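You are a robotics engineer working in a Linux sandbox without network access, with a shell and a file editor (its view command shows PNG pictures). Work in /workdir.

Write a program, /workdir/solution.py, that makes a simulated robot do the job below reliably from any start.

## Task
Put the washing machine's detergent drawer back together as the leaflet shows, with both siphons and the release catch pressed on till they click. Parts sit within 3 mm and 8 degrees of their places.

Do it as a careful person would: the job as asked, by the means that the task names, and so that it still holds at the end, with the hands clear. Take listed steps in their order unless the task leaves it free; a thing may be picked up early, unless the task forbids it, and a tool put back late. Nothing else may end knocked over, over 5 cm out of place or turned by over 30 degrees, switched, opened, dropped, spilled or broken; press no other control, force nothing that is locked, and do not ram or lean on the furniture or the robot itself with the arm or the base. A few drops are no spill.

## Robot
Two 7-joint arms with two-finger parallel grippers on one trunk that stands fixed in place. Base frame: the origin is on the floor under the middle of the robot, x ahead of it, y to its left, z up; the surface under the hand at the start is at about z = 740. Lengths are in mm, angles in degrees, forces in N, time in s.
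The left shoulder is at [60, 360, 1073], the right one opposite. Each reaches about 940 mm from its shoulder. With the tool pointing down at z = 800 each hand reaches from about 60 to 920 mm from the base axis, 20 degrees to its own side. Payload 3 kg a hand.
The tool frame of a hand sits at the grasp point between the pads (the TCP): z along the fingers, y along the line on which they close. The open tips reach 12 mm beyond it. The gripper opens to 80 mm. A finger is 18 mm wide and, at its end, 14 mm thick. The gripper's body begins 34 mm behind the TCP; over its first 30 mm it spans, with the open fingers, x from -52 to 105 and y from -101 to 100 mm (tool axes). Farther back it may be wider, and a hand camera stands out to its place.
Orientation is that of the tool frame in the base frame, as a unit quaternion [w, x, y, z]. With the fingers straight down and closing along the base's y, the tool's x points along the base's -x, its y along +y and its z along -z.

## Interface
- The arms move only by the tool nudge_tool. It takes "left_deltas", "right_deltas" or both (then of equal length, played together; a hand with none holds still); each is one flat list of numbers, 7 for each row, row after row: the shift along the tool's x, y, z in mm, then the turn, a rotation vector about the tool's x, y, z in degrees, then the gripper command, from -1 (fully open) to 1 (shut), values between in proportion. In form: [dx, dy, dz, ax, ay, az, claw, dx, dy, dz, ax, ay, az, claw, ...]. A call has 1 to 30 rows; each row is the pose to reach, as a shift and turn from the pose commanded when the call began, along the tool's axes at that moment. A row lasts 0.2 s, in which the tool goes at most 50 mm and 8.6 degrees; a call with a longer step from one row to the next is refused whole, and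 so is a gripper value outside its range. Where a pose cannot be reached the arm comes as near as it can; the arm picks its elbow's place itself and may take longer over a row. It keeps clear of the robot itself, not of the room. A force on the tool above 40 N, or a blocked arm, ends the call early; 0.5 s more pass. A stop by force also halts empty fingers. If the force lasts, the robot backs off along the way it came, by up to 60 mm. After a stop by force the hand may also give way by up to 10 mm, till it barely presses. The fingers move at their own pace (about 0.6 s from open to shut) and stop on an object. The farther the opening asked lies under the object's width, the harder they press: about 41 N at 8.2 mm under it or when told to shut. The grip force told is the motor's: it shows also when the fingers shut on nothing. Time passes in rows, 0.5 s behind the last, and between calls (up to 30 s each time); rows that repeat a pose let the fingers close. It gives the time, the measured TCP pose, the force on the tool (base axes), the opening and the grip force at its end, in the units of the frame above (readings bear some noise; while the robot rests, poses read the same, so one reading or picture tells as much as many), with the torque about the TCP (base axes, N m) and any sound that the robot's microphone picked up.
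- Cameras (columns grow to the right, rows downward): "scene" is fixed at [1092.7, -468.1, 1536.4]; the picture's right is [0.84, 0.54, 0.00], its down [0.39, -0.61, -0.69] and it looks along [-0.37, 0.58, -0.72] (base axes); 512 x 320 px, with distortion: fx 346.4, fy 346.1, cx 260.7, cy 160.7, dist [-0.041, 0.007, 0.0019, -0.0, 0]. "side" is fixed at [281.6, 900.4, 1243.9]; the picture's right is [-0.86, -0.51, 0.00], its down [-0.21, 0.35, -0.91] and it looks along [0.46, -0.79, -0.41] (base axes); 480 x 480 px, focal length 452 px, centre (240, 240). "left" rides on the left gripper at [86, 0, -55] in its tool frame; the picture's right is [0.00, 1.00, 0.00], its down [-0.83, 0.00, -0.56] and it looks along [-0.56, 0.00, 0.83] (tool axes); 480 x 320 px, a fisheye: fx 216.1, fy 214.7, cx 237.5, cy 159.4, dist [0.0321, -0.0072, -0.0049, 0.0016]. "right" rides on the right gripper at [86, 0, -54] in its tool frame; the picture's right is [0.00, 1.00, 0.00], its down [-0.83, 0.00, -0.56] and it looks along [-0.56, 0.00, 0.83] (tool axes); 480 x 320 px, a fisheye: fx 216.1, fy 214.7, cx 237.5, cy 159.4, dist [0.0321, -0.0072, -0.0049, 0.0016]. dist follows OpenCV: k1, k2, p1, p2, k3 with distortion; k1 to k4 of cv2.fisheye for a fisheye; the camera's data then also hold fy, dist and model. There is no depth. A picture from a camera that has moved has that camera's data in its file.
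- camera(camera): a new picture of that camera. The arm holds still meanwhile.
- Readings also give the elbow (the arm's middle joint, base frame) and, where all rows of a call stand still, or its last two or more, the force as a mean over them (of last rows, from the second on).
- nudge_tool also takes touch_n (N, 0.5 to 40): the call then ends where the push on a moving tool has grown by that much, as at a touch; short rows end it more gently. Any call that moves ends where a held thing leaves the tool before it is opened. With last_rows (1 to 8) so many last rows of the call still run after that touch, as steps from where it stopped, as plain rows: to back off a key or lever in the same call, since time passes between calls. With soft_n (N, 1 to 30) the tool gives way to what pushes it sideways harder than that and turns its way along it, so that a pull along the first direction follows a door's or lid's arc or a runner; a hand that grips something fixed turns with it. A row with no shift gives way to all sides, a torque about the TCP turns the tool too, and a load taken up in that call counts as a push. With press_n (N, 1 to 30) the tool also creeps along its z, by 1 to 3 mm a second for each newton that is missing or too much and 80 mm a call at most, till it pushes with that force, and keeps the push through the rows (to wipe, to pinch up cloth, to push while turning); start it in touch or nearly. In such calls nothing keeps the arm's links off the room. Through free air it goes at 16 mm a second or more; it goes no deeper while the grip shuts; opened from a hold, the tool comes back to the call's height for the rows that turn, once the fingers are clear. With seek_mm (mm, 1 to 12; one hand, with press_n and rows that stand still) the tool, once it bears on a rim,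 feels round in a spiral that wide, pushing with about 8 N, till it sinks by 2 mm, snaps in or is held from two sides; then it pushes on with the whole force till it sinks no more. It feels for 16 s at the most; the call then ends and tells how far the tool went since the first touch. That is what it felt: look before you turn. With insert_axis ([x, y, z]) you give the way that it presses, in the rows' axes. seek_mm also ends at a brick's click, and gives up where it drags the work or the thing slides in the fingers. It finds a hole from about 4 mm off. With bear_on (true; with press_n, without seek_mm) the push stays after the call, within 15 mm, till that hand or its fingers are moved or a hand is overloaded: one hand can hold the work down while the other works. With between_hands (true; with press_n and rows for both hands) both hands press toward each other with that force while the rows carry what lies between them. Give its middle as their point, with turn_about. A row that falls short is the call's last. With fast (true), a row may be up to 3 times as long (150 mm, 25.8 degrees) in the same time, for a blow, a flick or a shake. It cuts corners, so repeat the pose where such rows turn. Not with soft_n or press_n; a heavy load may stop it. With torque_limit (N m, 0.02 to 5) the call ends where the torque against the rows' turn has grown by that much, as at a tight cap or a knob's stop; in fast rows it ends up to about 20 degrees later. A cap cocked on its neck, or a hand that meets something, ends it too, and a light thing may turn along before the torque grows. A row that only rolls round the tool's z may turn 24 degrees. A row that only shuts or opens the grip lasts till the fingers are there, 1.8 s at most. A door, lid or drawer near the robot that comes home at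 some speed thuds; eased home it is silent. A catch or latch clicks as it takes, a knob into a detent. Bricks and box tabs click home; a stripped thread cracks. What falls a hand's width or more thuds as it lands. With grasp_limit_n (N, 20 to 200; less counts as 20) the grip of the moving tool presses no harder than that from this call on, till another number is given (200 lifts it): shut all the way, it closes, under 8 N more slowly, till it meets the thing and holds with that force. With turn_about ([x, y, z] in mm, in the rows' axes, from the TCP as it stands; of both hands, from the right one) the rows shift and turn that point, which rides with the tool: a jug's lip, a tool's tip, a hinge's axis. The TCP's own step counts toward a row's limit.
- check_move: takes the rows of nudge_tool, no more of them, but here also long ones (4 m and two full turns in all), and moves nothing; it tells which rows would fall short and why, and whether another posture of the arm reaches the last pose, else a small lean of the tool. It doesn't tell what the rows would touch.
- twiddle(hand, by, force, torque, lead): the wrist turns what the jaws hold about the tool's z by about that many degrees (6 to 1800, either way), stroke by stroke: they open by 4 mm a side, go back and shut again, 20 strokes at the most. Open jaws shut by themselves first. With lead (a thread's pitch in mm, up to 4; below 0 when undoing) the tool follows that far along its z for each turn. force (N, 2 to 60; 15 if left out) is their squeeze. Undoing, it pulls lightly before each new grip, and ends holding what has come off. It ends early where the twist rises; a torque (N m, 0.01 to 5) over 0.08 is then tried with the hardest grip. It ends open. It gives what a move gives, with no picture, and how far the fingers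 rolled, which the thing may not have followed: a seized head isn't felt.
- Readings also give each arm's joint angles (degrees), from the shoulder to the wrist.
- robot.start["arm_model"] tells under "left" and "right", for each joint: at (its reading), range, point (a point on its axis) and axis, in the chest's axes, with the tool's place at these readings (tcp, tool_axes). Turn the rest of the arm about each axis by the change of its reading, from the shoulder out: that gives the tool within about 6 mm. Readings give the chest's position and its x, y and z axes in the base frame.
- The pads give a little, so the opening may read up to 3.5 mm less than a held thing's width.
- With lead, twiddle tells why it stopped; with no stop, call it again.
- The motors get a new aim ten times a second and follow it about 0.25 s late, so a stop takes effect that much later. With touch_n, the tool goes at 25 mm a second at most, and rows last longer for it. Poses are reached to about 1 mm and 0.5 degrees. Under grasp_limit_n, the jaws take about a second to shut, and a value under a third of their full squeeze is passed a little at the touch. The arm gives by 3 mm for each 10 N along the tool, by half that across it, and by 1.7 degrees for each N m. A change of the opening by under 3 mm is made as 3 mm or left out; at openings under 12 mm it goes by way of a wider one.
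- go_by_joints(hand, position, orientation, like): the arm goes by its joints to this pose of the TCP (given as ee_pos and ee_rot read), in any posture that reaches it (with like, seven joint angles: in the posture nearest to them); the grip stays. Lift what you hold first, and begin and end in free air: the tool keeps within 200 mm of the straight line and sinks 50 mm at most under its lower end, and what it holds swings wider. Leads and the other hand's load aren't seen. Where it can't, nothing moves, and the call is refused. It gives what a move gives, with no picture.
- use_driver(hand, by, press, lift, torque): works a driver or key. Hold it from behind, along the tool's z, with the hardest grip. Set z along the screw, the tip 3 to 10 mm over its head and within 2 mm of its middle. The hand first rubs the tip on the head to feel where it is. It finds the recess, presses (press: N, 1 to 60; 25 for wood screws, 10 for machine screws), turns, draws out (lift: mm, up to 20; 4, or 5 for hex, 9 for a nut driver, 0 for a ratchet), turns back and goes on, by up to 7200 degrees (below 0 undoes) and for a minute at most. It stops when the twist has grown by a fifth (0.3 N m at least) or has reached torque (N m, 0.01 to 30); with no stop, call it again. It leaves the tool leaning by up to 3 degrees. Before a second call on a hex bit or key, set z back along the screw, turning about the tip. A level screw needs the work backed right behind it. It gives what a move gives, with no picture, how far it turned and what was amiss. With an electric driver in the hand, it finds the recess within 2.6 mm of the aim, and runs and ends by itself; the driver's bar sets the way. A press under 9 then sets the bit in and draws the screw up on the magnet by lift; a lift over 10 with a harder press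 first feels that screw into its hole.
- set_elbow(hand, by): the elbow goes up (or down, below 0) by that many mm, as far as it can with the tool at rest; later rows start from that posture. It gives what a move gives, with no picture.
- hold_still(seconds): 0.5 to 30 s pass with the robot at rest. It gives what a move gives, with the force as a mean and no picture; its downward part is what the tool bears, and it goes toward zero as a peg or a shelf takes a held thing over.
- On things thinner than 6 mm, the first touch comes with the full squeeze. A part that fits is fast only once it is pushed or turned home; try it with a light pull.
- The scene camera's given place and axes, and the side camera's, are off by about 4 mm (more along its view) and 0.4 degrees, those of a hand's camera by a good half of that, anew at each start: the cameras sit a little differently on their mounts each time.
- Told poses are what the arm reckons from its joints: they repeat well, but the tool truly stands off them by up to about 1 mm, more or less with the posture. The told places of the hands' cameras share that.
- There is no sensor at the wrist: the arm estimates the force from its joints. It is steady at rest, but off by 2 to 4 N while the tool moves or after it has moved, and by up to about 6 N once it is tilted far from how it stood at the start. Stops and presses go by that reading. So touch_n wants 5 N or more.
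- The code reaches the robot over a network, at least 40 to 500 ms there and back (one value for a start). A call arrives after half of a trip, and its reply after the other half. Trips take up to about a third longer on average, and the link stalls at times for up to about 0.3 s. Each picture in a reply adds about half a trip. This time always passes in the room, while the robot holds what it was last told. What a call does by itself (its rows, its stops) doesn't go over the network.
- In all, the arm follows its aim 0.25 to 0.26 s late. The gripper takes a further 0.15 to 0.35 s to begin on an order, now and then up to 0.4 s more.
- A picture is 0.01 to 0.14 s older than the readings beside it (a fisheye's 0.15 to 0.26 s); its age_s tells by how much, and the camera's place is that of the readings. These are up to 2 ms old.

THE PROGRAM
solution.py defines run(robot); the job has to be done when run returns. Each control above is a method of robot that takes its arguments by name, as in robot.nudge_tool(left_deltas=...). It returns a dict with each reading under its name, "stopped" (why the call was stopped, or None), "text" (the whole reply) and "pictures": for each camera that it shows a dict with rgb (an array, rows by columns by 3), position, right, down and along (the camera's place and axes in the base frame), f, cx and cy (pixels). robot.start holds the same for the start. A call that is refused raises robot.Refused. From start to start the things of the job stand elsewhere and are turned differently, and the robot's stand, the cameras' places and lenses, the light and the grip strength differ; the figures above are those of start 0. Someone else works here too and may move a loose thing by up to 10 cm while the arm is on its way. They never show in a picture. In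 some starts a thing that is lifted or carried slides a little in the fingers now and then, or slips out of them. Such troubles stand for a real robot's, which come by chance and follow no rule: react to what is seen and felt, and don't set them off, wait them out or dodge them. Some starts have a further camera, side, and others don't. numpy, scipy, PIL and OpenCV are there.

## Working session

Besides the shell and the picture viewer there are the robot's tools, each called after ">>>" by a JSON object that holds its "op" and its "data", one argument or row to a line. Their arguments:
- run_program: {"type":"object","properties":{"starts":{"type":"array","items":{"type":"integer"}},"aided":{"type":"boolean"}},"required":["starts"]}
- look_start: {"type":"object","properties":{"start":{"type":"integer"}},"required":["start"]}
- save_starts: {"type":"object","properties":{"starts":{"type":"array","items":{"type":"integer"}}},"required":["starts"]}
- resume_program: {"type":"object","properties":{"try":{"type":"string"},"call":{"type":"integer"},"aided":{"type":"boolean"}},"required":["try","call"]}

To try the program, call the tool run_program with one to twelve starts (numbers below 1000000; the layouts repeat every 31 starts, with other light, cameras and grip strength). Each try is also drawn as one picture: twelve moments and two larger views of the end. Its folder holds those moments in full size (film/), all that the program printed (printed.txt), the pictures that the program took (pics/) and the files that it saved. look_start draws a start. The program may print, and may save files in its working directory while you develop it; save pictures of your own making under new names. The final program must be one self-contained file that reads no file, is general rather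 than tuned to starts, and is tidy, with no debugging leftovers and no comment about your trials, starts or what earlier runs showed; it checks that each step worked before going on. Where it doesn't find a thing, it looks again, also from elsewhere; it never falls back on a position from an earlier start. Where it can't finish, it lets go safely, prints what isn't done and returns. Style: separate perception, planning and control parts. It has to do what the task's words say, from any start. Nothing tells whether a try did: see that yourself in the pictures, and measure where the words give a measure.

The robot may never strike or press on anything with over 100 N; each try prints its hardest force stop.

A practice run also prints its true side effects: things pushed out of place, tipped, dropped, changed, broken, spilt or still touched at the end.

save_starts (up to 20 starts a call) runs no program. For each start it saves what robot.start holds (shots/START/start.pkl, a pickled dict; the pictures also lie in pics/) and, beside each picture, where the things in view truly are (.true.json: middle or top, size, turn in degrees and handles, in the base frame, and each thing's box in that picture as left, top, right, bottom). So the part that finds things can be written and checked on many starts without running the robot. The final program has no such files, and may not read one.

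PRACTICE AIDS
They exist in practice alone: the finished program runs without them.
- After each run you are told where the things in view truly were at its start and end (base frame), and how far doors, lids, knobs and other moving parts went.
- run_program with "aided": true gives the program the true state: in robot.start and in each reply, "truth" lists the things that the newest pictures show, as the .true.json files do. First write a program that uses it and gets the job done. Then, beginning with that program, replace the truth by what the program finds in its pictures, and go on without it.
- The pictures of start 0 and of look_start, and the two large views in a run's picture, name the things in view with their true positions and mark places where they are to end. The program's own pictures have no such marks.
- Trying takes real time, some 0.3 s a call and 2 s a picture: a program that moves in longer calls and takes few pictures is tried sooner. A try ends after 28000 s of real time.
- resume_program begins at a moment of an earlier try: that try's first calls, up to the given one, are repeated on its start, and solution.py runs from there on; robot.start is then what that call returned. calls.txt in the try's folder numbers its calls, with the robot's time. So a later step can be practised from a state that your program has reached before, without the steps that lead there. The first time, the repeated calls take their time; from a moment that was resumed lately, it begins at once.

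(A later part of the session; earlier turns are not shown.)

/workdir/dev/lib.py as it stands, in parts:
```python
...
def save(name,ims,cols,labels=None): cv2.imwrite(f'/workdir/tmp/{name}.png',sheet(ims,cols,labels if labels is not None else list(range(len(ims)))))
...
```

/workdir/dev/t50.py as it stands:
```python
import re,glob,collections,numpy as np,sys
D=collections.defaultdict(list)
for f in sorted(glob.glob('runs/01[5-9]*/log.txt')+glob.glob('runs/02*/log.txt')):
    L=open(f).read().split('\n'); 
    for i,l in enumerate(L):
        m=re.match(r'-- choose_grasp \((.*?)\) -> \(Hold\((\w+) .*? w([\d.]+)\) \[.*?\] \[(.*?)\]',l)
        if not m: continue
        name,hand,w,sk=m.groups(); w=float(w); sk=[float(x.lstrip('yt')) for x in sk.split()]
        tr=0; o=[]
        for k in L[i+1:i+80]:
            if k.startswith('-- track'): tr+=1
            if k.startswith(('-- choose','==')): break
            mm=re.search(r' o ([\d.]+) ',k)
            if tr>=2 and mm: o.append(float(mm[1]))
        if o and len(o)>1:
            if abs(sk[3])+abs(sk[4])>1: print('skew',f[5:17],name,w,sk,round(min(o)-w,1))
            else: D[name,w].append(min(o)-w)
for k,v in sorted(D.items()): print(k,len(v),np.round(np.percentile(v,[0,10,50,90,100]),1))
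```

```bash
cd /workdir && cat src/40_planner.py
```

```text
@dataclass
class Hold:
    """A thing in a hand: grasp is its pose in the tool's frame; with no chances left to insert it, it is put aside."""
    hand: str
    thing: Thing
    grasp: np.ndarray
    width: float
    chances: int = 2


@dataclass
class Way:
    """Where a thing goes next with one of some grasps: home to its seat, into a taker's hold, or onto the table."""
    cost: float = np.inf
    index: int = None
    pose: np.ndarray = None
    home: bool = False
    taker: Hold = None


def slant(tools, widths):
    """The cost of each tool pose's tilt; infinite where the hand would touch the table."""
    tilt = np.degrees(np.arccos(np.clip(-tools[:, 2, 2], -1, 1)))
    free = tilt < 75
    widths = np.broadcast_to(widths, len(tools))
    free[free] = (hand_blocks(tools[free], widths[free]).lowest() > TABLE + HAND_GAPS).all(1)
    return np.where(free, (tilt / 30) ** 2, np.inf)


def skewing(tools, offset, lean, slew):
    """How each tool stands off its pose, in its own frame: along its x, turned about its x and about the vertical."""
    skews = np.tile(shift(offset, 0, 0), (len(tools), 1, 1))
    skews[:, :3, :3] = Rotation.from_rotvec(lean * X + slew * tools[:, 2, :3], degrees=True).as_matrix()
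    return skews


def span(width, skew):
    """How far apart the fingers have to be around a pinch of that width if they stand askew to it."""
    return (width + 20 * np.hypot(skew[..., 0, 1], skew[..., 2, 1])) / skew[..., 1, 1]


def lowest(costs, count):
    """The indices of the lowest finite costs."""
    return np.argsort(costs)[:min(count, np.isfinite(costs).sum())]


def cheapest(bounds, extra, slack=0.3, batch=120):
    """The least of bounds + extra(indices) and its index; extra is asked only where the bounds leave hope."""
    order = lowest(bounds, 25 * batch)
    best = np.inf, None
    for start in range(0, len(order), batch):
        chunk = order[start:start + batch]
        if bounds[chunk[0]] + slack >= best[0]:
            break
        costs = bounds[chunk] + extra(chunk)
        best = min(best, (costs.min(), chunk[costs.argmin()]), key=lambda pair: pair[0])
    return best


def keeps_off(moving, fixed, margin, least=5.0):
    """Whether boxes on their way stay margin away from the fixed ones, or about as far as at the way's ends."""
    gaps = moving.gaps(fixed).min(1)
    return gaps.min() >= np.clip(min(gaps[0], gaps[-1]) - 2, least, margin)


class Planner:
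    """Chooses grasps, places, viewpoints and routes that the arms can reach without touching anything."""
    RELAY, HANDOVER, TOPPLE = 5.0, 20.0, 45.0
    MEETINGS = np.array([shift(560, 0, 950) @ turn(Z, yaw) @ turn(X, roll) @ turn(Y, -pitch) @ DOWN
                         for yaw, roll, pitch in itertools.product((-30, 0, 30), (-20, 0, 20), (0, 30, 60))])
    LEVELS = np.array([0, 5, 25, 50, 75, 100, 130, 160, 200, 250])
    # Where no grasp is easy, the hand may stand off one: its fingers turn the part as they close.
    # Each row is a cost and the arguments of skewing.
    SKEWS = sorted((2 * abs(offset) + 0.6 * abs(lean) + 0.4 * abs(slew), offset, lean, slew)
                   for offset in (0, -4, 4) for lean in (0, -12, 12, -22, 22)
                   for slew in (0, -12, 12, -24, 24, -36, 36) if lean * slew == 0)
    PARKING = {"left": shift(400, 430, 1040) @ DOWN, "right": shift(400, -430, 1040) @ DOWN}

    def __init__(self, rig, scene):
        self.rig, self.scene = rig, scene
        self.parked = {}
        for hand, pose in self.PARKING.items():
            arm = rig.arms[hand]
            self.parked[hand] = as_blocks([(gripper(WIDEST), pose), (gripper(WIDEST), raised(pose, -140)),
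                                           *arm.solids(arm.solve(pose[None])[0][0])])
        self.shunned, self.ignored = {hand: [] for hand in HANDS}, []

    def obstacles(self, *without):
        """The things on the table, and a wall a little beyond either of its sides."""
        walls = [(WALL, shift(0, edge + np.sign(edge) * (115 + WALL.size[1] / 2), 0))
                 for edge in (self.scene.low[1], self.scene.high[1])]
        return as_blocks([*self.scene.solids(*without, *self.ignored), *walls])

    def remoteness(self, hand, points):
        """The cost of working at points with an upright tool."""
        distance = np.linalg.norm(points[..., :2] - self.rig.arms[hand].shoulder[:2], axis=-1)
        return (np.maximum(distance - 660, 0) / 50) ** 2 + (np.maximum(420 - distance, 0) / 50) ** 2

    def strain(self, hand, tools, widths, obstacles, room=0.0):
        """The cost of each tool pose for crowding and for the arm's posture; infinite where it can't be taken."""
        arm, costs = self.rig.arms[hand], np.full(len(tools), np.inf)
        gaps = hand_blocks(tools, widths).gaps(obstacles) - HAND_GAPS - room
        index = np.flatnonzero(gaps.min(1) > 0)
        if len(index):
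            joints, reached = arm.solve(tools[index])
            links = as_blocks(arm.solids(joints))
            reached &= np.minimum(links.gaps(obstacles), links.lowest() - TABLE).min(1) > LINK_GAP
            whole = Blocks.join([links, gripper(WIDEST).blocks(tools[index])])
            reached &= whole.gaps(self.parked[opposite(hand)]).min(1) > 35
            crowding = 1.5 * np.exp(-gaps[index] / HAND_GAPS).max(1)
            costs[index] = np.where(reached, arm.discomfort(joints) + crowding, np.inf)
        for pose in self.shunned[hand]:
            near = np.linalg.norm(tools[:, :2, 3] - pose[:2, 3], axis=1) < 30
            costs += 6 * (near & (np.linalg.norm(tools[:, :3, :3] - pose[:3, :3], axis=(1, 2)) < 0.6))
        return costs

    def efforts(self, thing, hand, pose, skew=(0, 0, 0)):
        """The cost of each of a thing's grasps, from above, at pose, and the twin of that pose which gives it."""
        grasps, obstacles = thing.grasps, self.obstacles(thing)
        tools = (pose @ np.array(thing.twins)[:, None] @ grasps.tools).reshape(-1, 4, 4)
        skews = skewing(tools, *skew)
        tools, widths = tools @ skews, span(np.tile(grasps.widths, thing.fold), skews)
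        costs = np.where(widths <= WIDEST - 2 * PLAY, slant(tools, widths), np.inf)
        for height in (0, 10, 22):
            free = np.flatnonzero(np.isfinite(costs))
            gaps = hand_blocks(raised(tools[free], height), widths[free]).gaps(thing.shape.blocks(pose), 2)
            costs[free[gaps.min(1) < 0.5]] = np.inf
        free = np.isfinite(costs)
        costs[free] += self.strain(hand, tools[free], widths[free], obstacles)
        costs = costs.reshape(thing.fold, -1)
        return costs.min(0), costs.argmin(0)

    def shell_places(self):
        """Places for the shell at which each part's hand reaches the seat, and their costs; first where it is."""
        scene, shell, here = self.scene, self.scene.shell, upright(self.scene.shell.pose)
        steps = np.array(list(itertools.product(range(460, 761, 20), range(-200, 201, 20), range(-90, 91, 15))))
        steps = np.vstack([np.zeros(3), steps - (*here[:2, 3], 0)])

        def outline(share):
            poses = np.tile(here, (len(steps), 1, 1))
            poses[:, :3, :3] = Rotation.from_rotvec(share * steps[:, 2:] * Z, degrees=True).as_matrix() @ here[:3, :3]
            poses[:, :2, 3] += share * steps[:, :2]
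            return poses, DRAWER.blocks(poses).gaps(self.obstacles(shell, *scene.seated), 90)[:, 0]
        poses, gaps = outline(1)
        front = (poses[:, 0, :3] @ DRAWER.corners.T).min(1) + poses[:, 0, 3]
        costs = np.where((gaps > 20) & (front > scene.low[0] + 10), ((90 - gaps) / 35) ** 2, np.inf)
        costs[0] = ((90 - gaps[0]) / 35) ** 2 - 3
        costs += np.linalg.norm(steps / (150, 150, 90), axis=1)
        costs += 3 * (np.min([outline(share)[1] for share in (0.3, 0.55, 0.8)], 0) < np.minimum(15, gaps[0] - 1))
        for part in scene.parts:
            if part not in scene.seated:
                far = np.array([self.remoteness(hand, (poses @ part.seat)[:, :3, 3]) for hand in HANDS])
                own = np.argmin([self.remoteness(hand, part.middle) for hand in HANDS]) if part.pose is not None else 0
                costs += np.minimum(far[own], far.min(0) + self.RELAY) if part.stands else 2 * far[own]
        best = np.r_[0, 1 + np.argsort(costs[1:])[:60]]
        return poses[best], costs[best]

    def worth_moving_shell(self):
        return self.shell_places()[1].argmin() > 0

    def spots(self, part, hand, origin):
        """A few free places on the table at which the hand may put a part down, and their costs."""
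        scene, radius = self.scene, part.shape.radius
        spots = level_grid((600, 0, TABLE), (160, 440), 20).reshape(-1, 3)
        spots = spots[((spots[:, :2] > scene.low + radius + 40) & (spots[:, :2] < scene.high - radius - 40)).all(1)]
        gaps = DISC.blocks(np.array([shift(spot) for spot in spots])).gaps(self.obstacles(part), 200)[:, 0] - radius
        costs = np.where(gaps > 10, (np.maximum(120 - gaps, 0) / 55) ** 2, np.inf)
        for end in (origin, origin if scene.shell.pose is None else scene.shell.middle):
            costs += np.linalg.norm(spots - end, axis=1) / 400
        if part is not scene.due and scene.due.pose is not None:
            costs += (np.maximum(250 + radius - np.linalg.norm(spots - scene.due.middle, axis=1), 0) / 40) ** 2
        ranks, best = costs + self.remoteness(hand, spots), []
        for _ in range(4):
            best.append(ranks.argmin())
            ranks[np.linalg.norm(spots - spots[best[-1]], axis=1) < 110] = np.inf
        return spots[best], costs[best]

    def relays(self, part, hand, origin):
        """Poses on the table at which the hand may put a part down, and the cost of getting it home from each."""
        grasps, obstacles = part.grasps, self.obstacles(part)
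        rests = part.rests[0 if part.stands else 1:]
        resting = np.array([slant(raised(rest, TABLE) @ grasps.tools, grasps.widths) for rest in rests])
        seated = {h: 2 * self.efforts(part, h, self.scene.shell.pose @ part.seat)[0] for h in HANDS}
        left = (resting + np.min(list(seated.values()), 0) + grasps.costs).min(1) + self.RELAY
        for _ in range(3):
            relayed = (resting + left[:, None]).min(0) + self.RELAY
            left = np.minimum(left, (resting + relayed + grasps.costs).min(1) + self.RELAY)
        spots, merits = self.spots(part, hand, origin)
        places = np.array([shift(spot) @ turn(Z, angle) for spot in spots for angle in range(0, 360, 30)])
        poses, costs = [], []
        for rest, slants in zip(rests, resting):
            onward = np.full(len(places), np.inf)
            for h in HANDS:
                totals = slants + grasps.costs + np.minimum(seated[h], relayed)
                best = np.argsort(totals)[:6]
                strains = self.strain(h, (places[:, None] @ rest @ grasps.tools[best]).reshape(-1, 4, 4),
                                      np.tile(grasps.widths[best], len(places)), obstacles)
                onward = np.minimum(onward, (strains.reshape(len(places), -1) + totals[best]).min(1))
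            poses.append(places @ rest)
            costs.append(onward + np.repeat(merits, 12) + self.RELAY)
        return np.concatenate(poses), np.concatenate(costs)

    def _handover(self, part, hand, tools, widths, costs):
        """The cheapest way to pass a part in the air to the other hand, in a hold that gets it home."""
        other, grasps, obstacles = opposite(hand), part.grasps, self.obstacles(part)
        seated = 2 * self.efforts(part, other, self.scene.shell.pose @ part.seat)[0] + grasps.costs
        best = lowest(seated, 240 // part.fold)
        takes = (np.array(part.twins)[:, None] @ grasps.tools[best]).reshape(-1, 4, 4)
        best, mine = np.tile(best, part.fold), lowest(costs, 120)

        def passage(tool, width):
            return Blocks.join([hand_blocks(tool @ shift(0, 0, -back), width) for back in (0, 15, 35)])
        taking = passage(takes, grasps.widths[best])
        gaps = [taking.gaps(passage(tools[[k]], widths[k])[0], 12).min(1) for k in mine]
        gaps = np.reshape(gaps, (len(mine), len(takes)))
        bounds = np.where(gaps > 2.5, costs[mine, None] + seated[best] + (12 - gaps) / 3, np.inf)
        bounds[:, taking.gaps(part.shape.blocks(np.eye(4)), 2).min(1) < 0.5] = np.inf
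        pairs = np.unravel_index(lowest(bounds.ravel(), 120), bounds.shape)
        way = Way()
        for k, j, bound in zip(mine[pairs[0]], pairs[1], bounds[pairs] + self.HANDOVER):
            if bound + 1 > way.cost:
                break
            left, right = (tools[k], takes[j])[::1 if hand == "left" else -1]
            across = unit(right[:3, 2] - left[:3, 2])
            side = unit(np.cross(across, left[:3, 2] + right[:3, 2] + 0.01 * left[:3, 0]))
            meeting = frame(np.c_[side, across, np.cross(side, across)], (left + right)[:3, 3] / 2)
            poses = self.MEETINGS @ inverse(meeting)
            totals = bound + self.strain(hand, poses @ tools[k], widths[k], obstacles, room=30)
            totals += self.strain(other, poses @ takes[j], grasps.widths[best[j]], obstacles, room=30)
            if totals.min() < way.cost:
                taker = Hold(other, part, inverse(takes[j]), grasps.widths[best[j]])
                way = Way(totals.min(), k, poses[totals.argmin()], taker=taker)
        return way

    def _topple(self, part, hand, tools, widths, costs, origin):
        """The cheapest way to set a part on the table just as it is held, and let it come to rest as it will."""
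        spots, merits = self.spots(part, hand, origin)
        angles, obstacles, way = range(0, 360, 30), self.obstacles(part), Way()
        for k in lowest(costs, 12):
            held = DOWN @ inverse(tools[k])
            height = max(-apply(held, part.shape.corners)[:, 2].min(), 15)
            placed = np.array([shift(spot + height * Z) @ turn(Z, angle) @ DOWN for spot in spots for angle in angles])
            totals = self.strain(hand, placed, widths[k], obstacles) + np.repeat(merits, len(angles))
            totals += costs[k] + self.TOPPLE
            if totals.min() < way.cost:
                way = Way(totals.min(), k, placed[totals.argmin()] @ inverse(tools[k]))
        return way

    def _onward(self, thing, hand, tools, widths, costs, origin, aside=False):
        """The cheapest way on for a thing that the hand holds with one of some grasps."""
        obstacles = self.obstacles(*self.scene.load(thing))

        def best_of(poses, remaining, weight=1, home=False):
            placed = (poses[:, None] @ tools).reshape(-1, 4, 4)
            each = np.tile(widths, len(poses))
            bounds = (remaining[:, None] + costs).ravel() + weight * slant(placed, each)
            cost, index = cheapest(bounds, lambda some: weight * self.strain(hand, placed[some], each[some], obstacles))
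            return Way() if index is None else Way(cost, index % len(tools), poses[index // len(tools)], home)
        if thing is self.scene.shell:
            poses, remaining = self.shell_places()
            return best_of(poses[1:], remaining[1:])
        if self.scene.shell.pose is None:
            return self._topple(thing, hand, tools, widths, costs, origin)
        due = thing is self.scene.due and not aside
        seats = self.scene.shell.pose @ thing.seat @ np.array(thing.twins)
        ways = [best_of(seats, np.zeros(thing.fold), 2, True) if due else Way()]

        def dearer_than(extra):
            return min(way.cost for way in ways) > costs.min() + extra + 2
        if dearer_than(self.RELAY):
            ways.append(best_of(*self.relays(thing, hand, origin)))
        if due and dearer_than(self.HANDOVER):
            ways.append(self._handover(thing, hand, tools, widths, costs))
        if dearer_than(self.TOPPLE):
            ways.append(self._topple(thing, hand, tools, widths, costs, origin))
        return min(ways, key=lambda way: way.cost)

    def choose_grasp(self, thing):
        """The hold with which a thing gets to its place most easily, the twin of its pose that the hold refers to,
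        and the hand's skew. None if it can't be taken."""
        grasps, options, easiest, best = thing.grasps, {hand: [] for hand in HANDS}, np.inf, (np.inf, None)
        for (penalty, *skew), hand in itertools.product(self.SKEWS, HANDS):
            if penalty == 0 or penalty + 2 < easiest:
                costs, twins = self.efforts(thing, hand, thing.pose, skew)
                options[hand].append((costs + penalty, twins))
                easiest = min(easiest, costs.min() + penalty)
        for hand in sorted(HANDS, key=lambda hand: self.remoteness(hand, thing.middle)):
            costs, twins = map(np.array, zip(*options[hand]))
            which, costs = costs.argmin(0), costs.min(0) + grasps.costs
            free = np.flatnonzero(costs < best[0])
            if len(free):
                way = self._onward(thing, hand, grasps.tools[free], grasps.widths[free], costs[free], thing.middle)
                if way.cost < best[0]:
                    k = free[way.index]
                    pose = thing.pose @ thing.twins[twins[which[k], k]]
                    skew = skewing(pose @ grasps.tools[[k]], *self.SKEWS[which[k]][1:])[0]
                    best = way.cost, (Hold(hand, thing, inverse(grasps.tools[k]), grasps.widths[k]), pose, skew)
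        return best[1]

    def blocker(self, thing):
        """A neighbour that can be taken, and without which the thing could be. None if there is none."""
        scene = self.scene
        distances = {other: np.linalg.norm(other.middle - thing.middle) for other in (*scene.parts, scene.shell)
                     if other not in (thing, *scene.seated) and other.pose is not None}
        for other in sorted(distances, key=lambda other: (other is scene.shell, distances[other])):
            if distances[other] < other.shape.radius + 180 and not scene.rests_on(thing, other):
                self.ignored = scene.load(other)
                freed, self.ignored = self.choose_grasp(thing), []
                if freed and self.choose_grasp(other):
                    return other
        return None

    def opening(self, hold, tool, skew):
        """The widest opening of up to 14 mm a side with which the fingers get around the thing."""
        widths = np.minimum(span(hold.width, skew) + np.array([17, 10, 5, 0]), WIDEST - 2 * PLAY)
        gaps = hand_blocks(np.array([tool] * len(widths)), widths).gaps(self.obstacles())[:, :FINGER_BOXES]
        return widths[((gaps > 3).all(1) | (widths == widths[-1])).argmax()] + 2 * PLAY

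    def choose_way(self, hold, aside=False):
        """Where a held thing goes next; aside keeps to the table."""
        origin = self.rig.tool(hold.hand)[:3, 3]
        tools, widths = inverse(hold.grasp)[None], np.array([hold.width])
        way = self._onward(hold.thing, hold.hand, tools, widths, np.zeros(1), origin, aside)
        if way.pose is None:
            raise Setback(f"there is no place for the {hold.thing.name}")
        return way

    def retreat(self, hand, length):
        """The pose to which the empty hand backs off with most room: upward, along its fingers, or in between."""
        tool, obstacles = self.rig.tool(hand), self.obstacles()
        ways = unit([Z, Z - tool[:3, 2], -tool[:3, 2], -tool[:3, 2] - 0.25 * Z])
        paths = np.array([[shift(share * length * way) @ tool for share in (0.1, 0.2, 0.4, 0.7, 1)] for way in ways])
        shape = gripper(self.rig.asked[hand])
        rooms = [shape.blocks(path).gaps(obstacles, 2.5).min(1).clip(max=2.5).sum() for path in paths]
        return paths[np.argmax(rooms - 0.2 * np.arange(len(ways))), -1]

    def viewpoints(self, hand, points, distances, elevations, rolls, solids):
        """Tool poses from which the hand's camera looks at the points, its eyes there, and a cost for each."""
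        target, tools, eyes, costs = points.mean(0), [], [], []
        other = self.rig.limbs(opposite(hand))
        solids = [*solids, *other]
        for distance, elevation, roll, azimuth in itertools.product(distances, elevations, rolls, range(0, 360, 15)):
            bearing = turn(Z, azimuth) @ turn(X, -90 - elevation) @ turn(Z, 180 + roll)
            camera = shift(target) @ bearing @ shift(0, 0, -distance)
            tools.append(camera @ inverse(self.rig.cameras[hand].told))
            eyes.append(camera[:3, 3])
            costs.append(distance / 100 + 6 * (1 - unhidden(points, eyes[-1], solids, 0).mean()))
        tools = np.array(tools)
        costs = np.array(costs) + 0.5 * slant(tools, WIDEST - 2 * PLAY)
        free = np.isfinite(costs)
        obstacles = Blocks.join([self.obstacles(), as_blocks(other)])
        costs[free] += 0.5 * self.strain(hand, tools[free], WIDEST - 2 * PLAY, obstacles, room=25)
        return tools, np.array(eyes), costs

    def _straight(self, hand, start, end, bow):
        """Tool poses and postures along a line that bows toward the shoulder, with the wrist kept from winding up."""
        arm = self.rig.arms[hand]
        first, last = self.rig.joints(hand), arm.solve(end[None])[0][0]
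        by_joints = np.array([start, *arm.forward(np.linspace(first, last, 24)), end])
        winding = np.unwrap(heading(by_joints[:, :3, 1].T), period=360)
        spin, way = winding[-1] - winding[0], end[:3, 3] - start[:3, 3]
        lean = Rotation.from_matrix((turn(Z, -spin) @ end @ inverse(start))[:3, :3]).as_rotvec(degrees=True)
        shares = np.linspace(0, 1, 2 + int(max(np.linalg.norm(way) / 15, (abs(spin) + np.linalg.norm(lean)) / 5)))
        path = np.array([turn(Z, share * spin) @ turn(lean, share) @ start for share in shares])
        path[:, :3, 3] = start[:3, 3] + shares[:, None] * way
        path[:, :2, 3] += bow * np.sin(np.pi * shares)[:, None] * unit(arm.shoulder[:2] - path[:, :2, 3].mean(0))
        joints, reached = arm.solve(path, first + shares[:, None] * (last - first), margin=2, relaxed=False)
        return path, joints, reached.all()

    def _swing(self, hand, start, end, goal):
        """Tool poses and postures on the way by the joints from start to end, whence the goal is reached at ease."""
        arm = self.rig.arms[hand]
        seeds = [self.rig.joints(hand), arm.solve(goal[None])[0][0]]
        ends, reached = arm.solve(np.array([start, end]), seeds, margin=2, relaxed=False)
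        joints = np.linspace(*ends, 2 + int(np.ptp(ends, axis=0).max() / 3))
        return arm.forward(joints), joints, reached.all()

    def routes(self, hand, goal, opening, hold=None):
        """Clear ways to the goal that lead up, across and down, the best first.

        Each is given as the tool poses on the way across and, if the arm goes by its joints, the last posture."""
        arm, start, heavy = self.rig.arms[hand], self.rig.tool(hand), hold and hold.thing is self.scene.shell
        things = self.obstacles(*(self.scene.load(hold.thing) if hold else []))
        other = as_blocks(self.rig.limbs(opposite(hand)))
        hand_shape = gripper(max(self.rig.opening(hand), opening))

        def load(path):
            return as_blocks([(hand_shape, path), *([(hold.thing.shape, path @ hold.grasp)] if hold else [])])
        distance, angle = apart(start, goal)
        near = distance < 150 and angle < 50
        bows = (0, 100, -100) if heavy else (0, None, 100) if near else (None, 0, 100, -100, 200)
        for bow, level in itertools.product(bows, min(start[2, 3], goal[2, 3]) + self.LEVELS):
            first, last = (raised(pose, max(0, level - pose[2, 3])) for pose in (start, goal))
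            if bow is None:
                path, joints, reached = self._swing(hand, first, last, goal)
            else:
                path, joints, reached = self._straight(hand, first, last, bow)
            moving, links = load(path), as_blocks(arm.solids(joints))
            if not reached or moving.lowest().min() < TABLE + (4 if heavy else 45 if bow is None else 20):
                continue
            if moving.gaps(things).min() < 40 if bow is None else not keeps_off(moving, things, 20):
                continue
            whole = np.concatenate([np.linspace(start, first, 8), path, np.linspace(last, goal, 8)])
            if (keeps_off(load(whole), other, 25, 0) and keeps_off(links, things, LINK_GAP)
                    and keeps_off(links, other, 10, -10)):
                yield [first, *path[1:-1], last], joints[-1] if bow is None else None
```

```bash
cd /workdir && python dev/t50.py | grep -v skew; sed -n '/== advance (basket)/,$p' runs/023_start203/log.txt | head -40 | cut -c1-220; ls runs/023_start203 runs/023_start203/pics | head -30
```

```text
('basket', 12.0) 23 [-0.9 -0.8 -0.1  0.   0.2]
('basket', 32.0) 9 [-2.8 -2.7  4.7  4.7  4.7]
('basket', 44.0) 2 [-10.1  -9.1  -5.1  -1.1  -0.1]
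('blue siphon', 19.0) 77 [-1.7 -1.4 -1.1 -0.8 -0.6]
('blue siphon', 29.0) 1 [-0.6 -0.6 -0.6 -0.6 -0.6]
('cover', 31.0) 22 [-1.2 -1.1 -0.9 -0.8 -0.7]
('cover', 52.0) 1 [-0.7 -0.7 -0.7 -0.7 -0.7]
('front panel', 13.0) 11 [0.3 0.4 0.7 0.7 0.7]
('front panel', 16.0) 23 [1.9 1.9 2.  2.1 2.2]
('front panel', 18.0) 8 [-0.1 -0.   0.   0.   0. ]
('front panel', 66.0) 2 [-0.5 -0.5 -0.5 -0.5 -0.5]
('gate', 4.0) 1 [-0.9 -0.9 -0.9 -0.9 -0.9]
('gate', 12.0) 32 [-12.   -0.8  -0.6  -0.4   0.1]
('gate', 32.0) 13 [-3.3 -3.  -2.8 -2.8 -2.7]
('gate', 45.0) 2 [-1.8 -1.8 -1.6 -1.5 -1.5]
('green siphon', 19.0) 91 [-1.6 -1.4 -1.2 -0.8 -0.5]
('green siphon', 29.0) 2 [-0.4 -0.4 -0.4 -0.4 -0.4]
('release catch', 22.0) 1 [-0.4 -0.4 -0.4 -0.4 -0.4]
('release catch', 26.0) 24 [-1.  -1.  -0.8 -0.7  5.8]
('release catch', 38.0) 16 [-1.3 -1.2 -0.9 -0.6  0.1]
('shell', 3.0) 12 [-3.  -0.3 -0.1 -0.1 -0.1]
('sieve', 12.0) 46 [-8.  -0.8 -0.7 -0.5  0.1]
('sieve', 32.0) 1 [-3. -3. -3. -3. -3.]
('sieve', 45.0) 4 [-1.7 -1.6 -1.5 -1.4 -1.4]
== advance (basket)
== pick (basket)
-- choose_grasp (basket) -> (Hold(right basket w32.0) [895.3 -389.3 740.6 y3.6 t0.1] [0.0 0.0 0.0 y0.0 t0.0])   2.2s
  [375] t=717.2 nudge r n=1  [551.6, -142.6, 862.9] F [1.8, 0.2, -2.3] o 21.1 q [22, 17, 2, 130, -3, 32, -28]
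  [376] t=719.1 nudge r n=3  [551.8, -142.2, 863.7] F [2.0, 0.2, -1.5] o 60.1 q [22, 17, 2, 130, -3, 32, -28]
  [377] t=722.0 go_by r n=0 {'like': [-3.0, 59.0, 1.0, 64.0, 3.0, 37.0, -8.0]} [893.3, -390.0, 863.5] F [-0.3, 1.2, -0.1] o 60.1 q [-2, 59, 0, 64, 4, 38, -9]
  [378] t=723.7 nudge r n=4  [893.2, -389.7, 837.9] F [0.2, 1.0, 0.1] o 60.1 q [-2, 62, 0, 63, 4, 36, -9]
  [379] snap 83 right
-- track (basket v83) -> True (<4012 c0.94 e0.63 s1.00> <4013 c0.94 e0.63 s1.00>) [896.8 -389.2 740.1 y3.0 t0.2] 0.1s
  [380] t=726.2 nudge r n=4  [895.2, -389.3, 828.0] F [1.4, 1.6, -0.4] o 60.1 q [-2, 63, -1, 61, 4, 36, -8]
  [381] t=729.1 nudge r n=10 {'touch_n': 12} [894.7, -389.2, 792.9] F [0.3, 0.1, -0.3] o 60.1 q [-2, 67, -1, 59, 4, 34, -8]
  [382] snap 84 right
-- track (basket v84) -> True (<4336 c0.93 e0.58 s0.99> <4337 c0.93 e0.58 s0.99>) [897.6 -389.1 740.5 y3.0 t0.2] 0.1s
  [383] t=731.1 nudge r n=2  [894.7, -389.2, 793.0] F [0.4, 0.0, -0.4] o 60.1 q [-2, 67, 0, 59, 4, 34, -8]
  [384] t=732.4 nudge r n=2  [895.5, -389.2, 792.9] F [0.6, -0.2, -0.1] o 60.1 q [-2, 68, 0, 58, 4, 34, -8]
  [385] t=734.7 nudge r n=3  [895.4, -389.2, 793.1] F [0.6, -0.2, -0.5] o 36.7 q [-2, 68, -1, 59, 4, 33, -8]
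  [386] t=736.6 nudge r n=3  [895.4, -389.2, 793.1] F [0.6, -0.1, -0.4] o 59.7 q [-2, 68, -1, 59, 4, 33, -8]
  [387] t=738.0 nudge r n=3  [895.6, -389.4, 812.5] F [-0.6, 0.8, -0.5] o 59.7 q [-2, 65, -1, 60, 4, 34, -8]
!! SETBACK the fingers missed the basket
== advance (basket)
== find (basket)
  [388] t=740.0 nudge r n=3  [895.3, -389.2, 813.3] F [-0.7, 0.8, -0.3] o 79.6 q [-2, 65, -1, 61, 4, 34, -8]
  [389] t=742.3 nudge r n=7  [826.0, -389.2, 938.2] F [1.0, -0.6, -0.5] o 79.6 q [0, 49, -3, 64, 3, 67, -3]
  [390] snap 85 right
  [391] t=745.6 go_by r n=0 {'like': [4.0, 56.0, 0.0, 45.0, 0.0, 80.0, 64.0]} [845.1, -298.1, 987.9] F [1.9, 0.1, 0.0] o 79.6 q [5, 55, -2, 46, 2, 79, 64]
  [392] t=746.8 nudge r n=1  [845.3, -298.4, 987.8] F [2.0, -0.1, -0.1] o 79.6 q [5, 55, -2, 46, 2, 79, 64]
  [393] snap 86 right
-- doubts (shell (v85 v86)) -> False  [580.8 -101.7 740.3 y-35.3 t0.2] 0.0s
-- doubts (front panel (v85 v86)) -> False  [681.4 205.4 739.1 y-83.2 t0.3] 0.0s
-- doubts (block (v85 v86)) -> False (<4429 c0.62 e0.79 s0.67>) [785.3 -350.2 740.5 y90.6 t0.1] 0.2s
-- sightings (basket (v85 v86)) -> ([ 897.51 -389.18  748.  ] [ 831.51 -389.18  790.  ])  None 0.0s
  [394] t=750.3 go_by r n=0 {'like': [-2.0, 53.0, 0.0, 75.0, 1.0, 38.0, -3.0]} [849.2, -389.5, 845.9] F [0.5, 0.0, 0.9] o 79.6 q [-3, 53, 1, 75, 0, 38, -3]
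  [395] t=751.6 nudge r n=1  [849.2, -389.5, 846.1] F [0.6, 0.6, 0.3] o 79.6 q [-3, 53, 0, 76, 0, 38, -2]
  [396] snap 87 right
  [397] t=757.2 go_by r n=0 {'like': [-1.0, 64.0, -1.0, 53.0, -3.0, 50.0, -164.0]} [894.7, -388.8, 857.9] F [-0.8, 0.5, -0.4] o 79.6 q [-2, 64, 1, 53, -5, 49, -164]
  [398] t=758.3 nudge r n=1  [894.6, -388.5, 857.6] F [-0.9, 0.8, -0.5] o 79.6 q [-2, 64, 1, 53, -5, 49, -164]
  [399] snap 88 right
  [400] t=765.6 go_by r n=0 {'like': [5.0, 65.0, -3.0, 51.0, -11.0, 59.0, 69.0]} [873.1, -347.1, 846.2] F [0.7, 1.8, 0.4] o 79.6 q [5, 65, -4, 51, -10, 58, 69]
  [401] t=766.6 nudge r n=1  [873.1, -347.2, 846.4] F [0.6, 1.8, 0.5] o 79.6 q [5, 65, -4, 51, -10, 58, 69]
  [402] snap 89 right
runs/023_start203:
call_009_locate_000.pkl
call_009_locate_002.pkl
call_009_locate_004.pkl
call_009_locate_006.pkl
call_009_locate_008.pkl
call_009_locate_010.pkl
call_009_locate_012.pkl
call_009_locate_014.pkl
call_009_locate_016.pkl
call_009_locate_018.pkl
call_009_sightings_001.pkl
call_009_sightings_003.pkl
call_009_sightings_005.pkl
call_009_sightings_007.pkl
call_009_sightings_009.pkl
call_009_sightings_011.pkl
call_009_sightings_013.pkl
call_009_sightings_015.pkl
call_009_sightings_017.pkl
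call_009_sightings_019.pkl
call_010_track_020.pkl
call_012_doubts_021.pkl
call_012_doubts_022.pkl
call_012_doubts_023.pkl
call_012_doubts_024.pkl
call_012_doubts_025.pkl
call_012_doubts_026.pkl
call_012_doubts_027.pkl
call_012_doubts_028.pkl
```

```bash
cd /workdir && ls runs/023_start203 | grep -v "^call_" | head; ls runs/023_start203/pics | wc -l; ls runs/023_start203/pics | sed -n '160,200p'
```

```text
calls.txt
film
film.png
log.txt
pics
printed.txt
snap_000_.pkl
snap_001_.pkl
snap_002_.pkl
snap_003_.pkl
270
389_right.png
392_right.json
392_right.png
402_right.json
402_right.png
403_left.json
403_left.png
405_right.json
405_right.png
406_left.json
406_left.png
415_right.json
415_right.png
416_left.json
416_left.png
423_right.json
423_right.png
427_right.json
427_right.png
435_right.json
435_right.png
438_right.json
438_right.png
441_right.json
441_right.png
444_right.json
444_right.png
448_right.json
448_right.png
453_right.json
453_right.png
456_right.json
456_right.png
465_right.json
465_right.png
468_right.json
468_right.png
471_right.json
471_right.png
474_right.json
474_right.png
```

```bash
cd /workdir && python - <<'P'
from PIL import Image
import glob
fs=['435_right','438_right','441_right','423_right','427_right','444_right']
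ims=[Image.open(f'runs/023_start203/pics/{f}.png').convert('RGB').resize((720,480),Image.LANCZOS) for f in fs]
W=Image.new('RGB',(1440,1440))
for i,im in enumerate(ims): W.paste(im,((i%2)*720,(i//2)*480))
W.save('tmp/bk.png')
P
```

```text
(no output)
```

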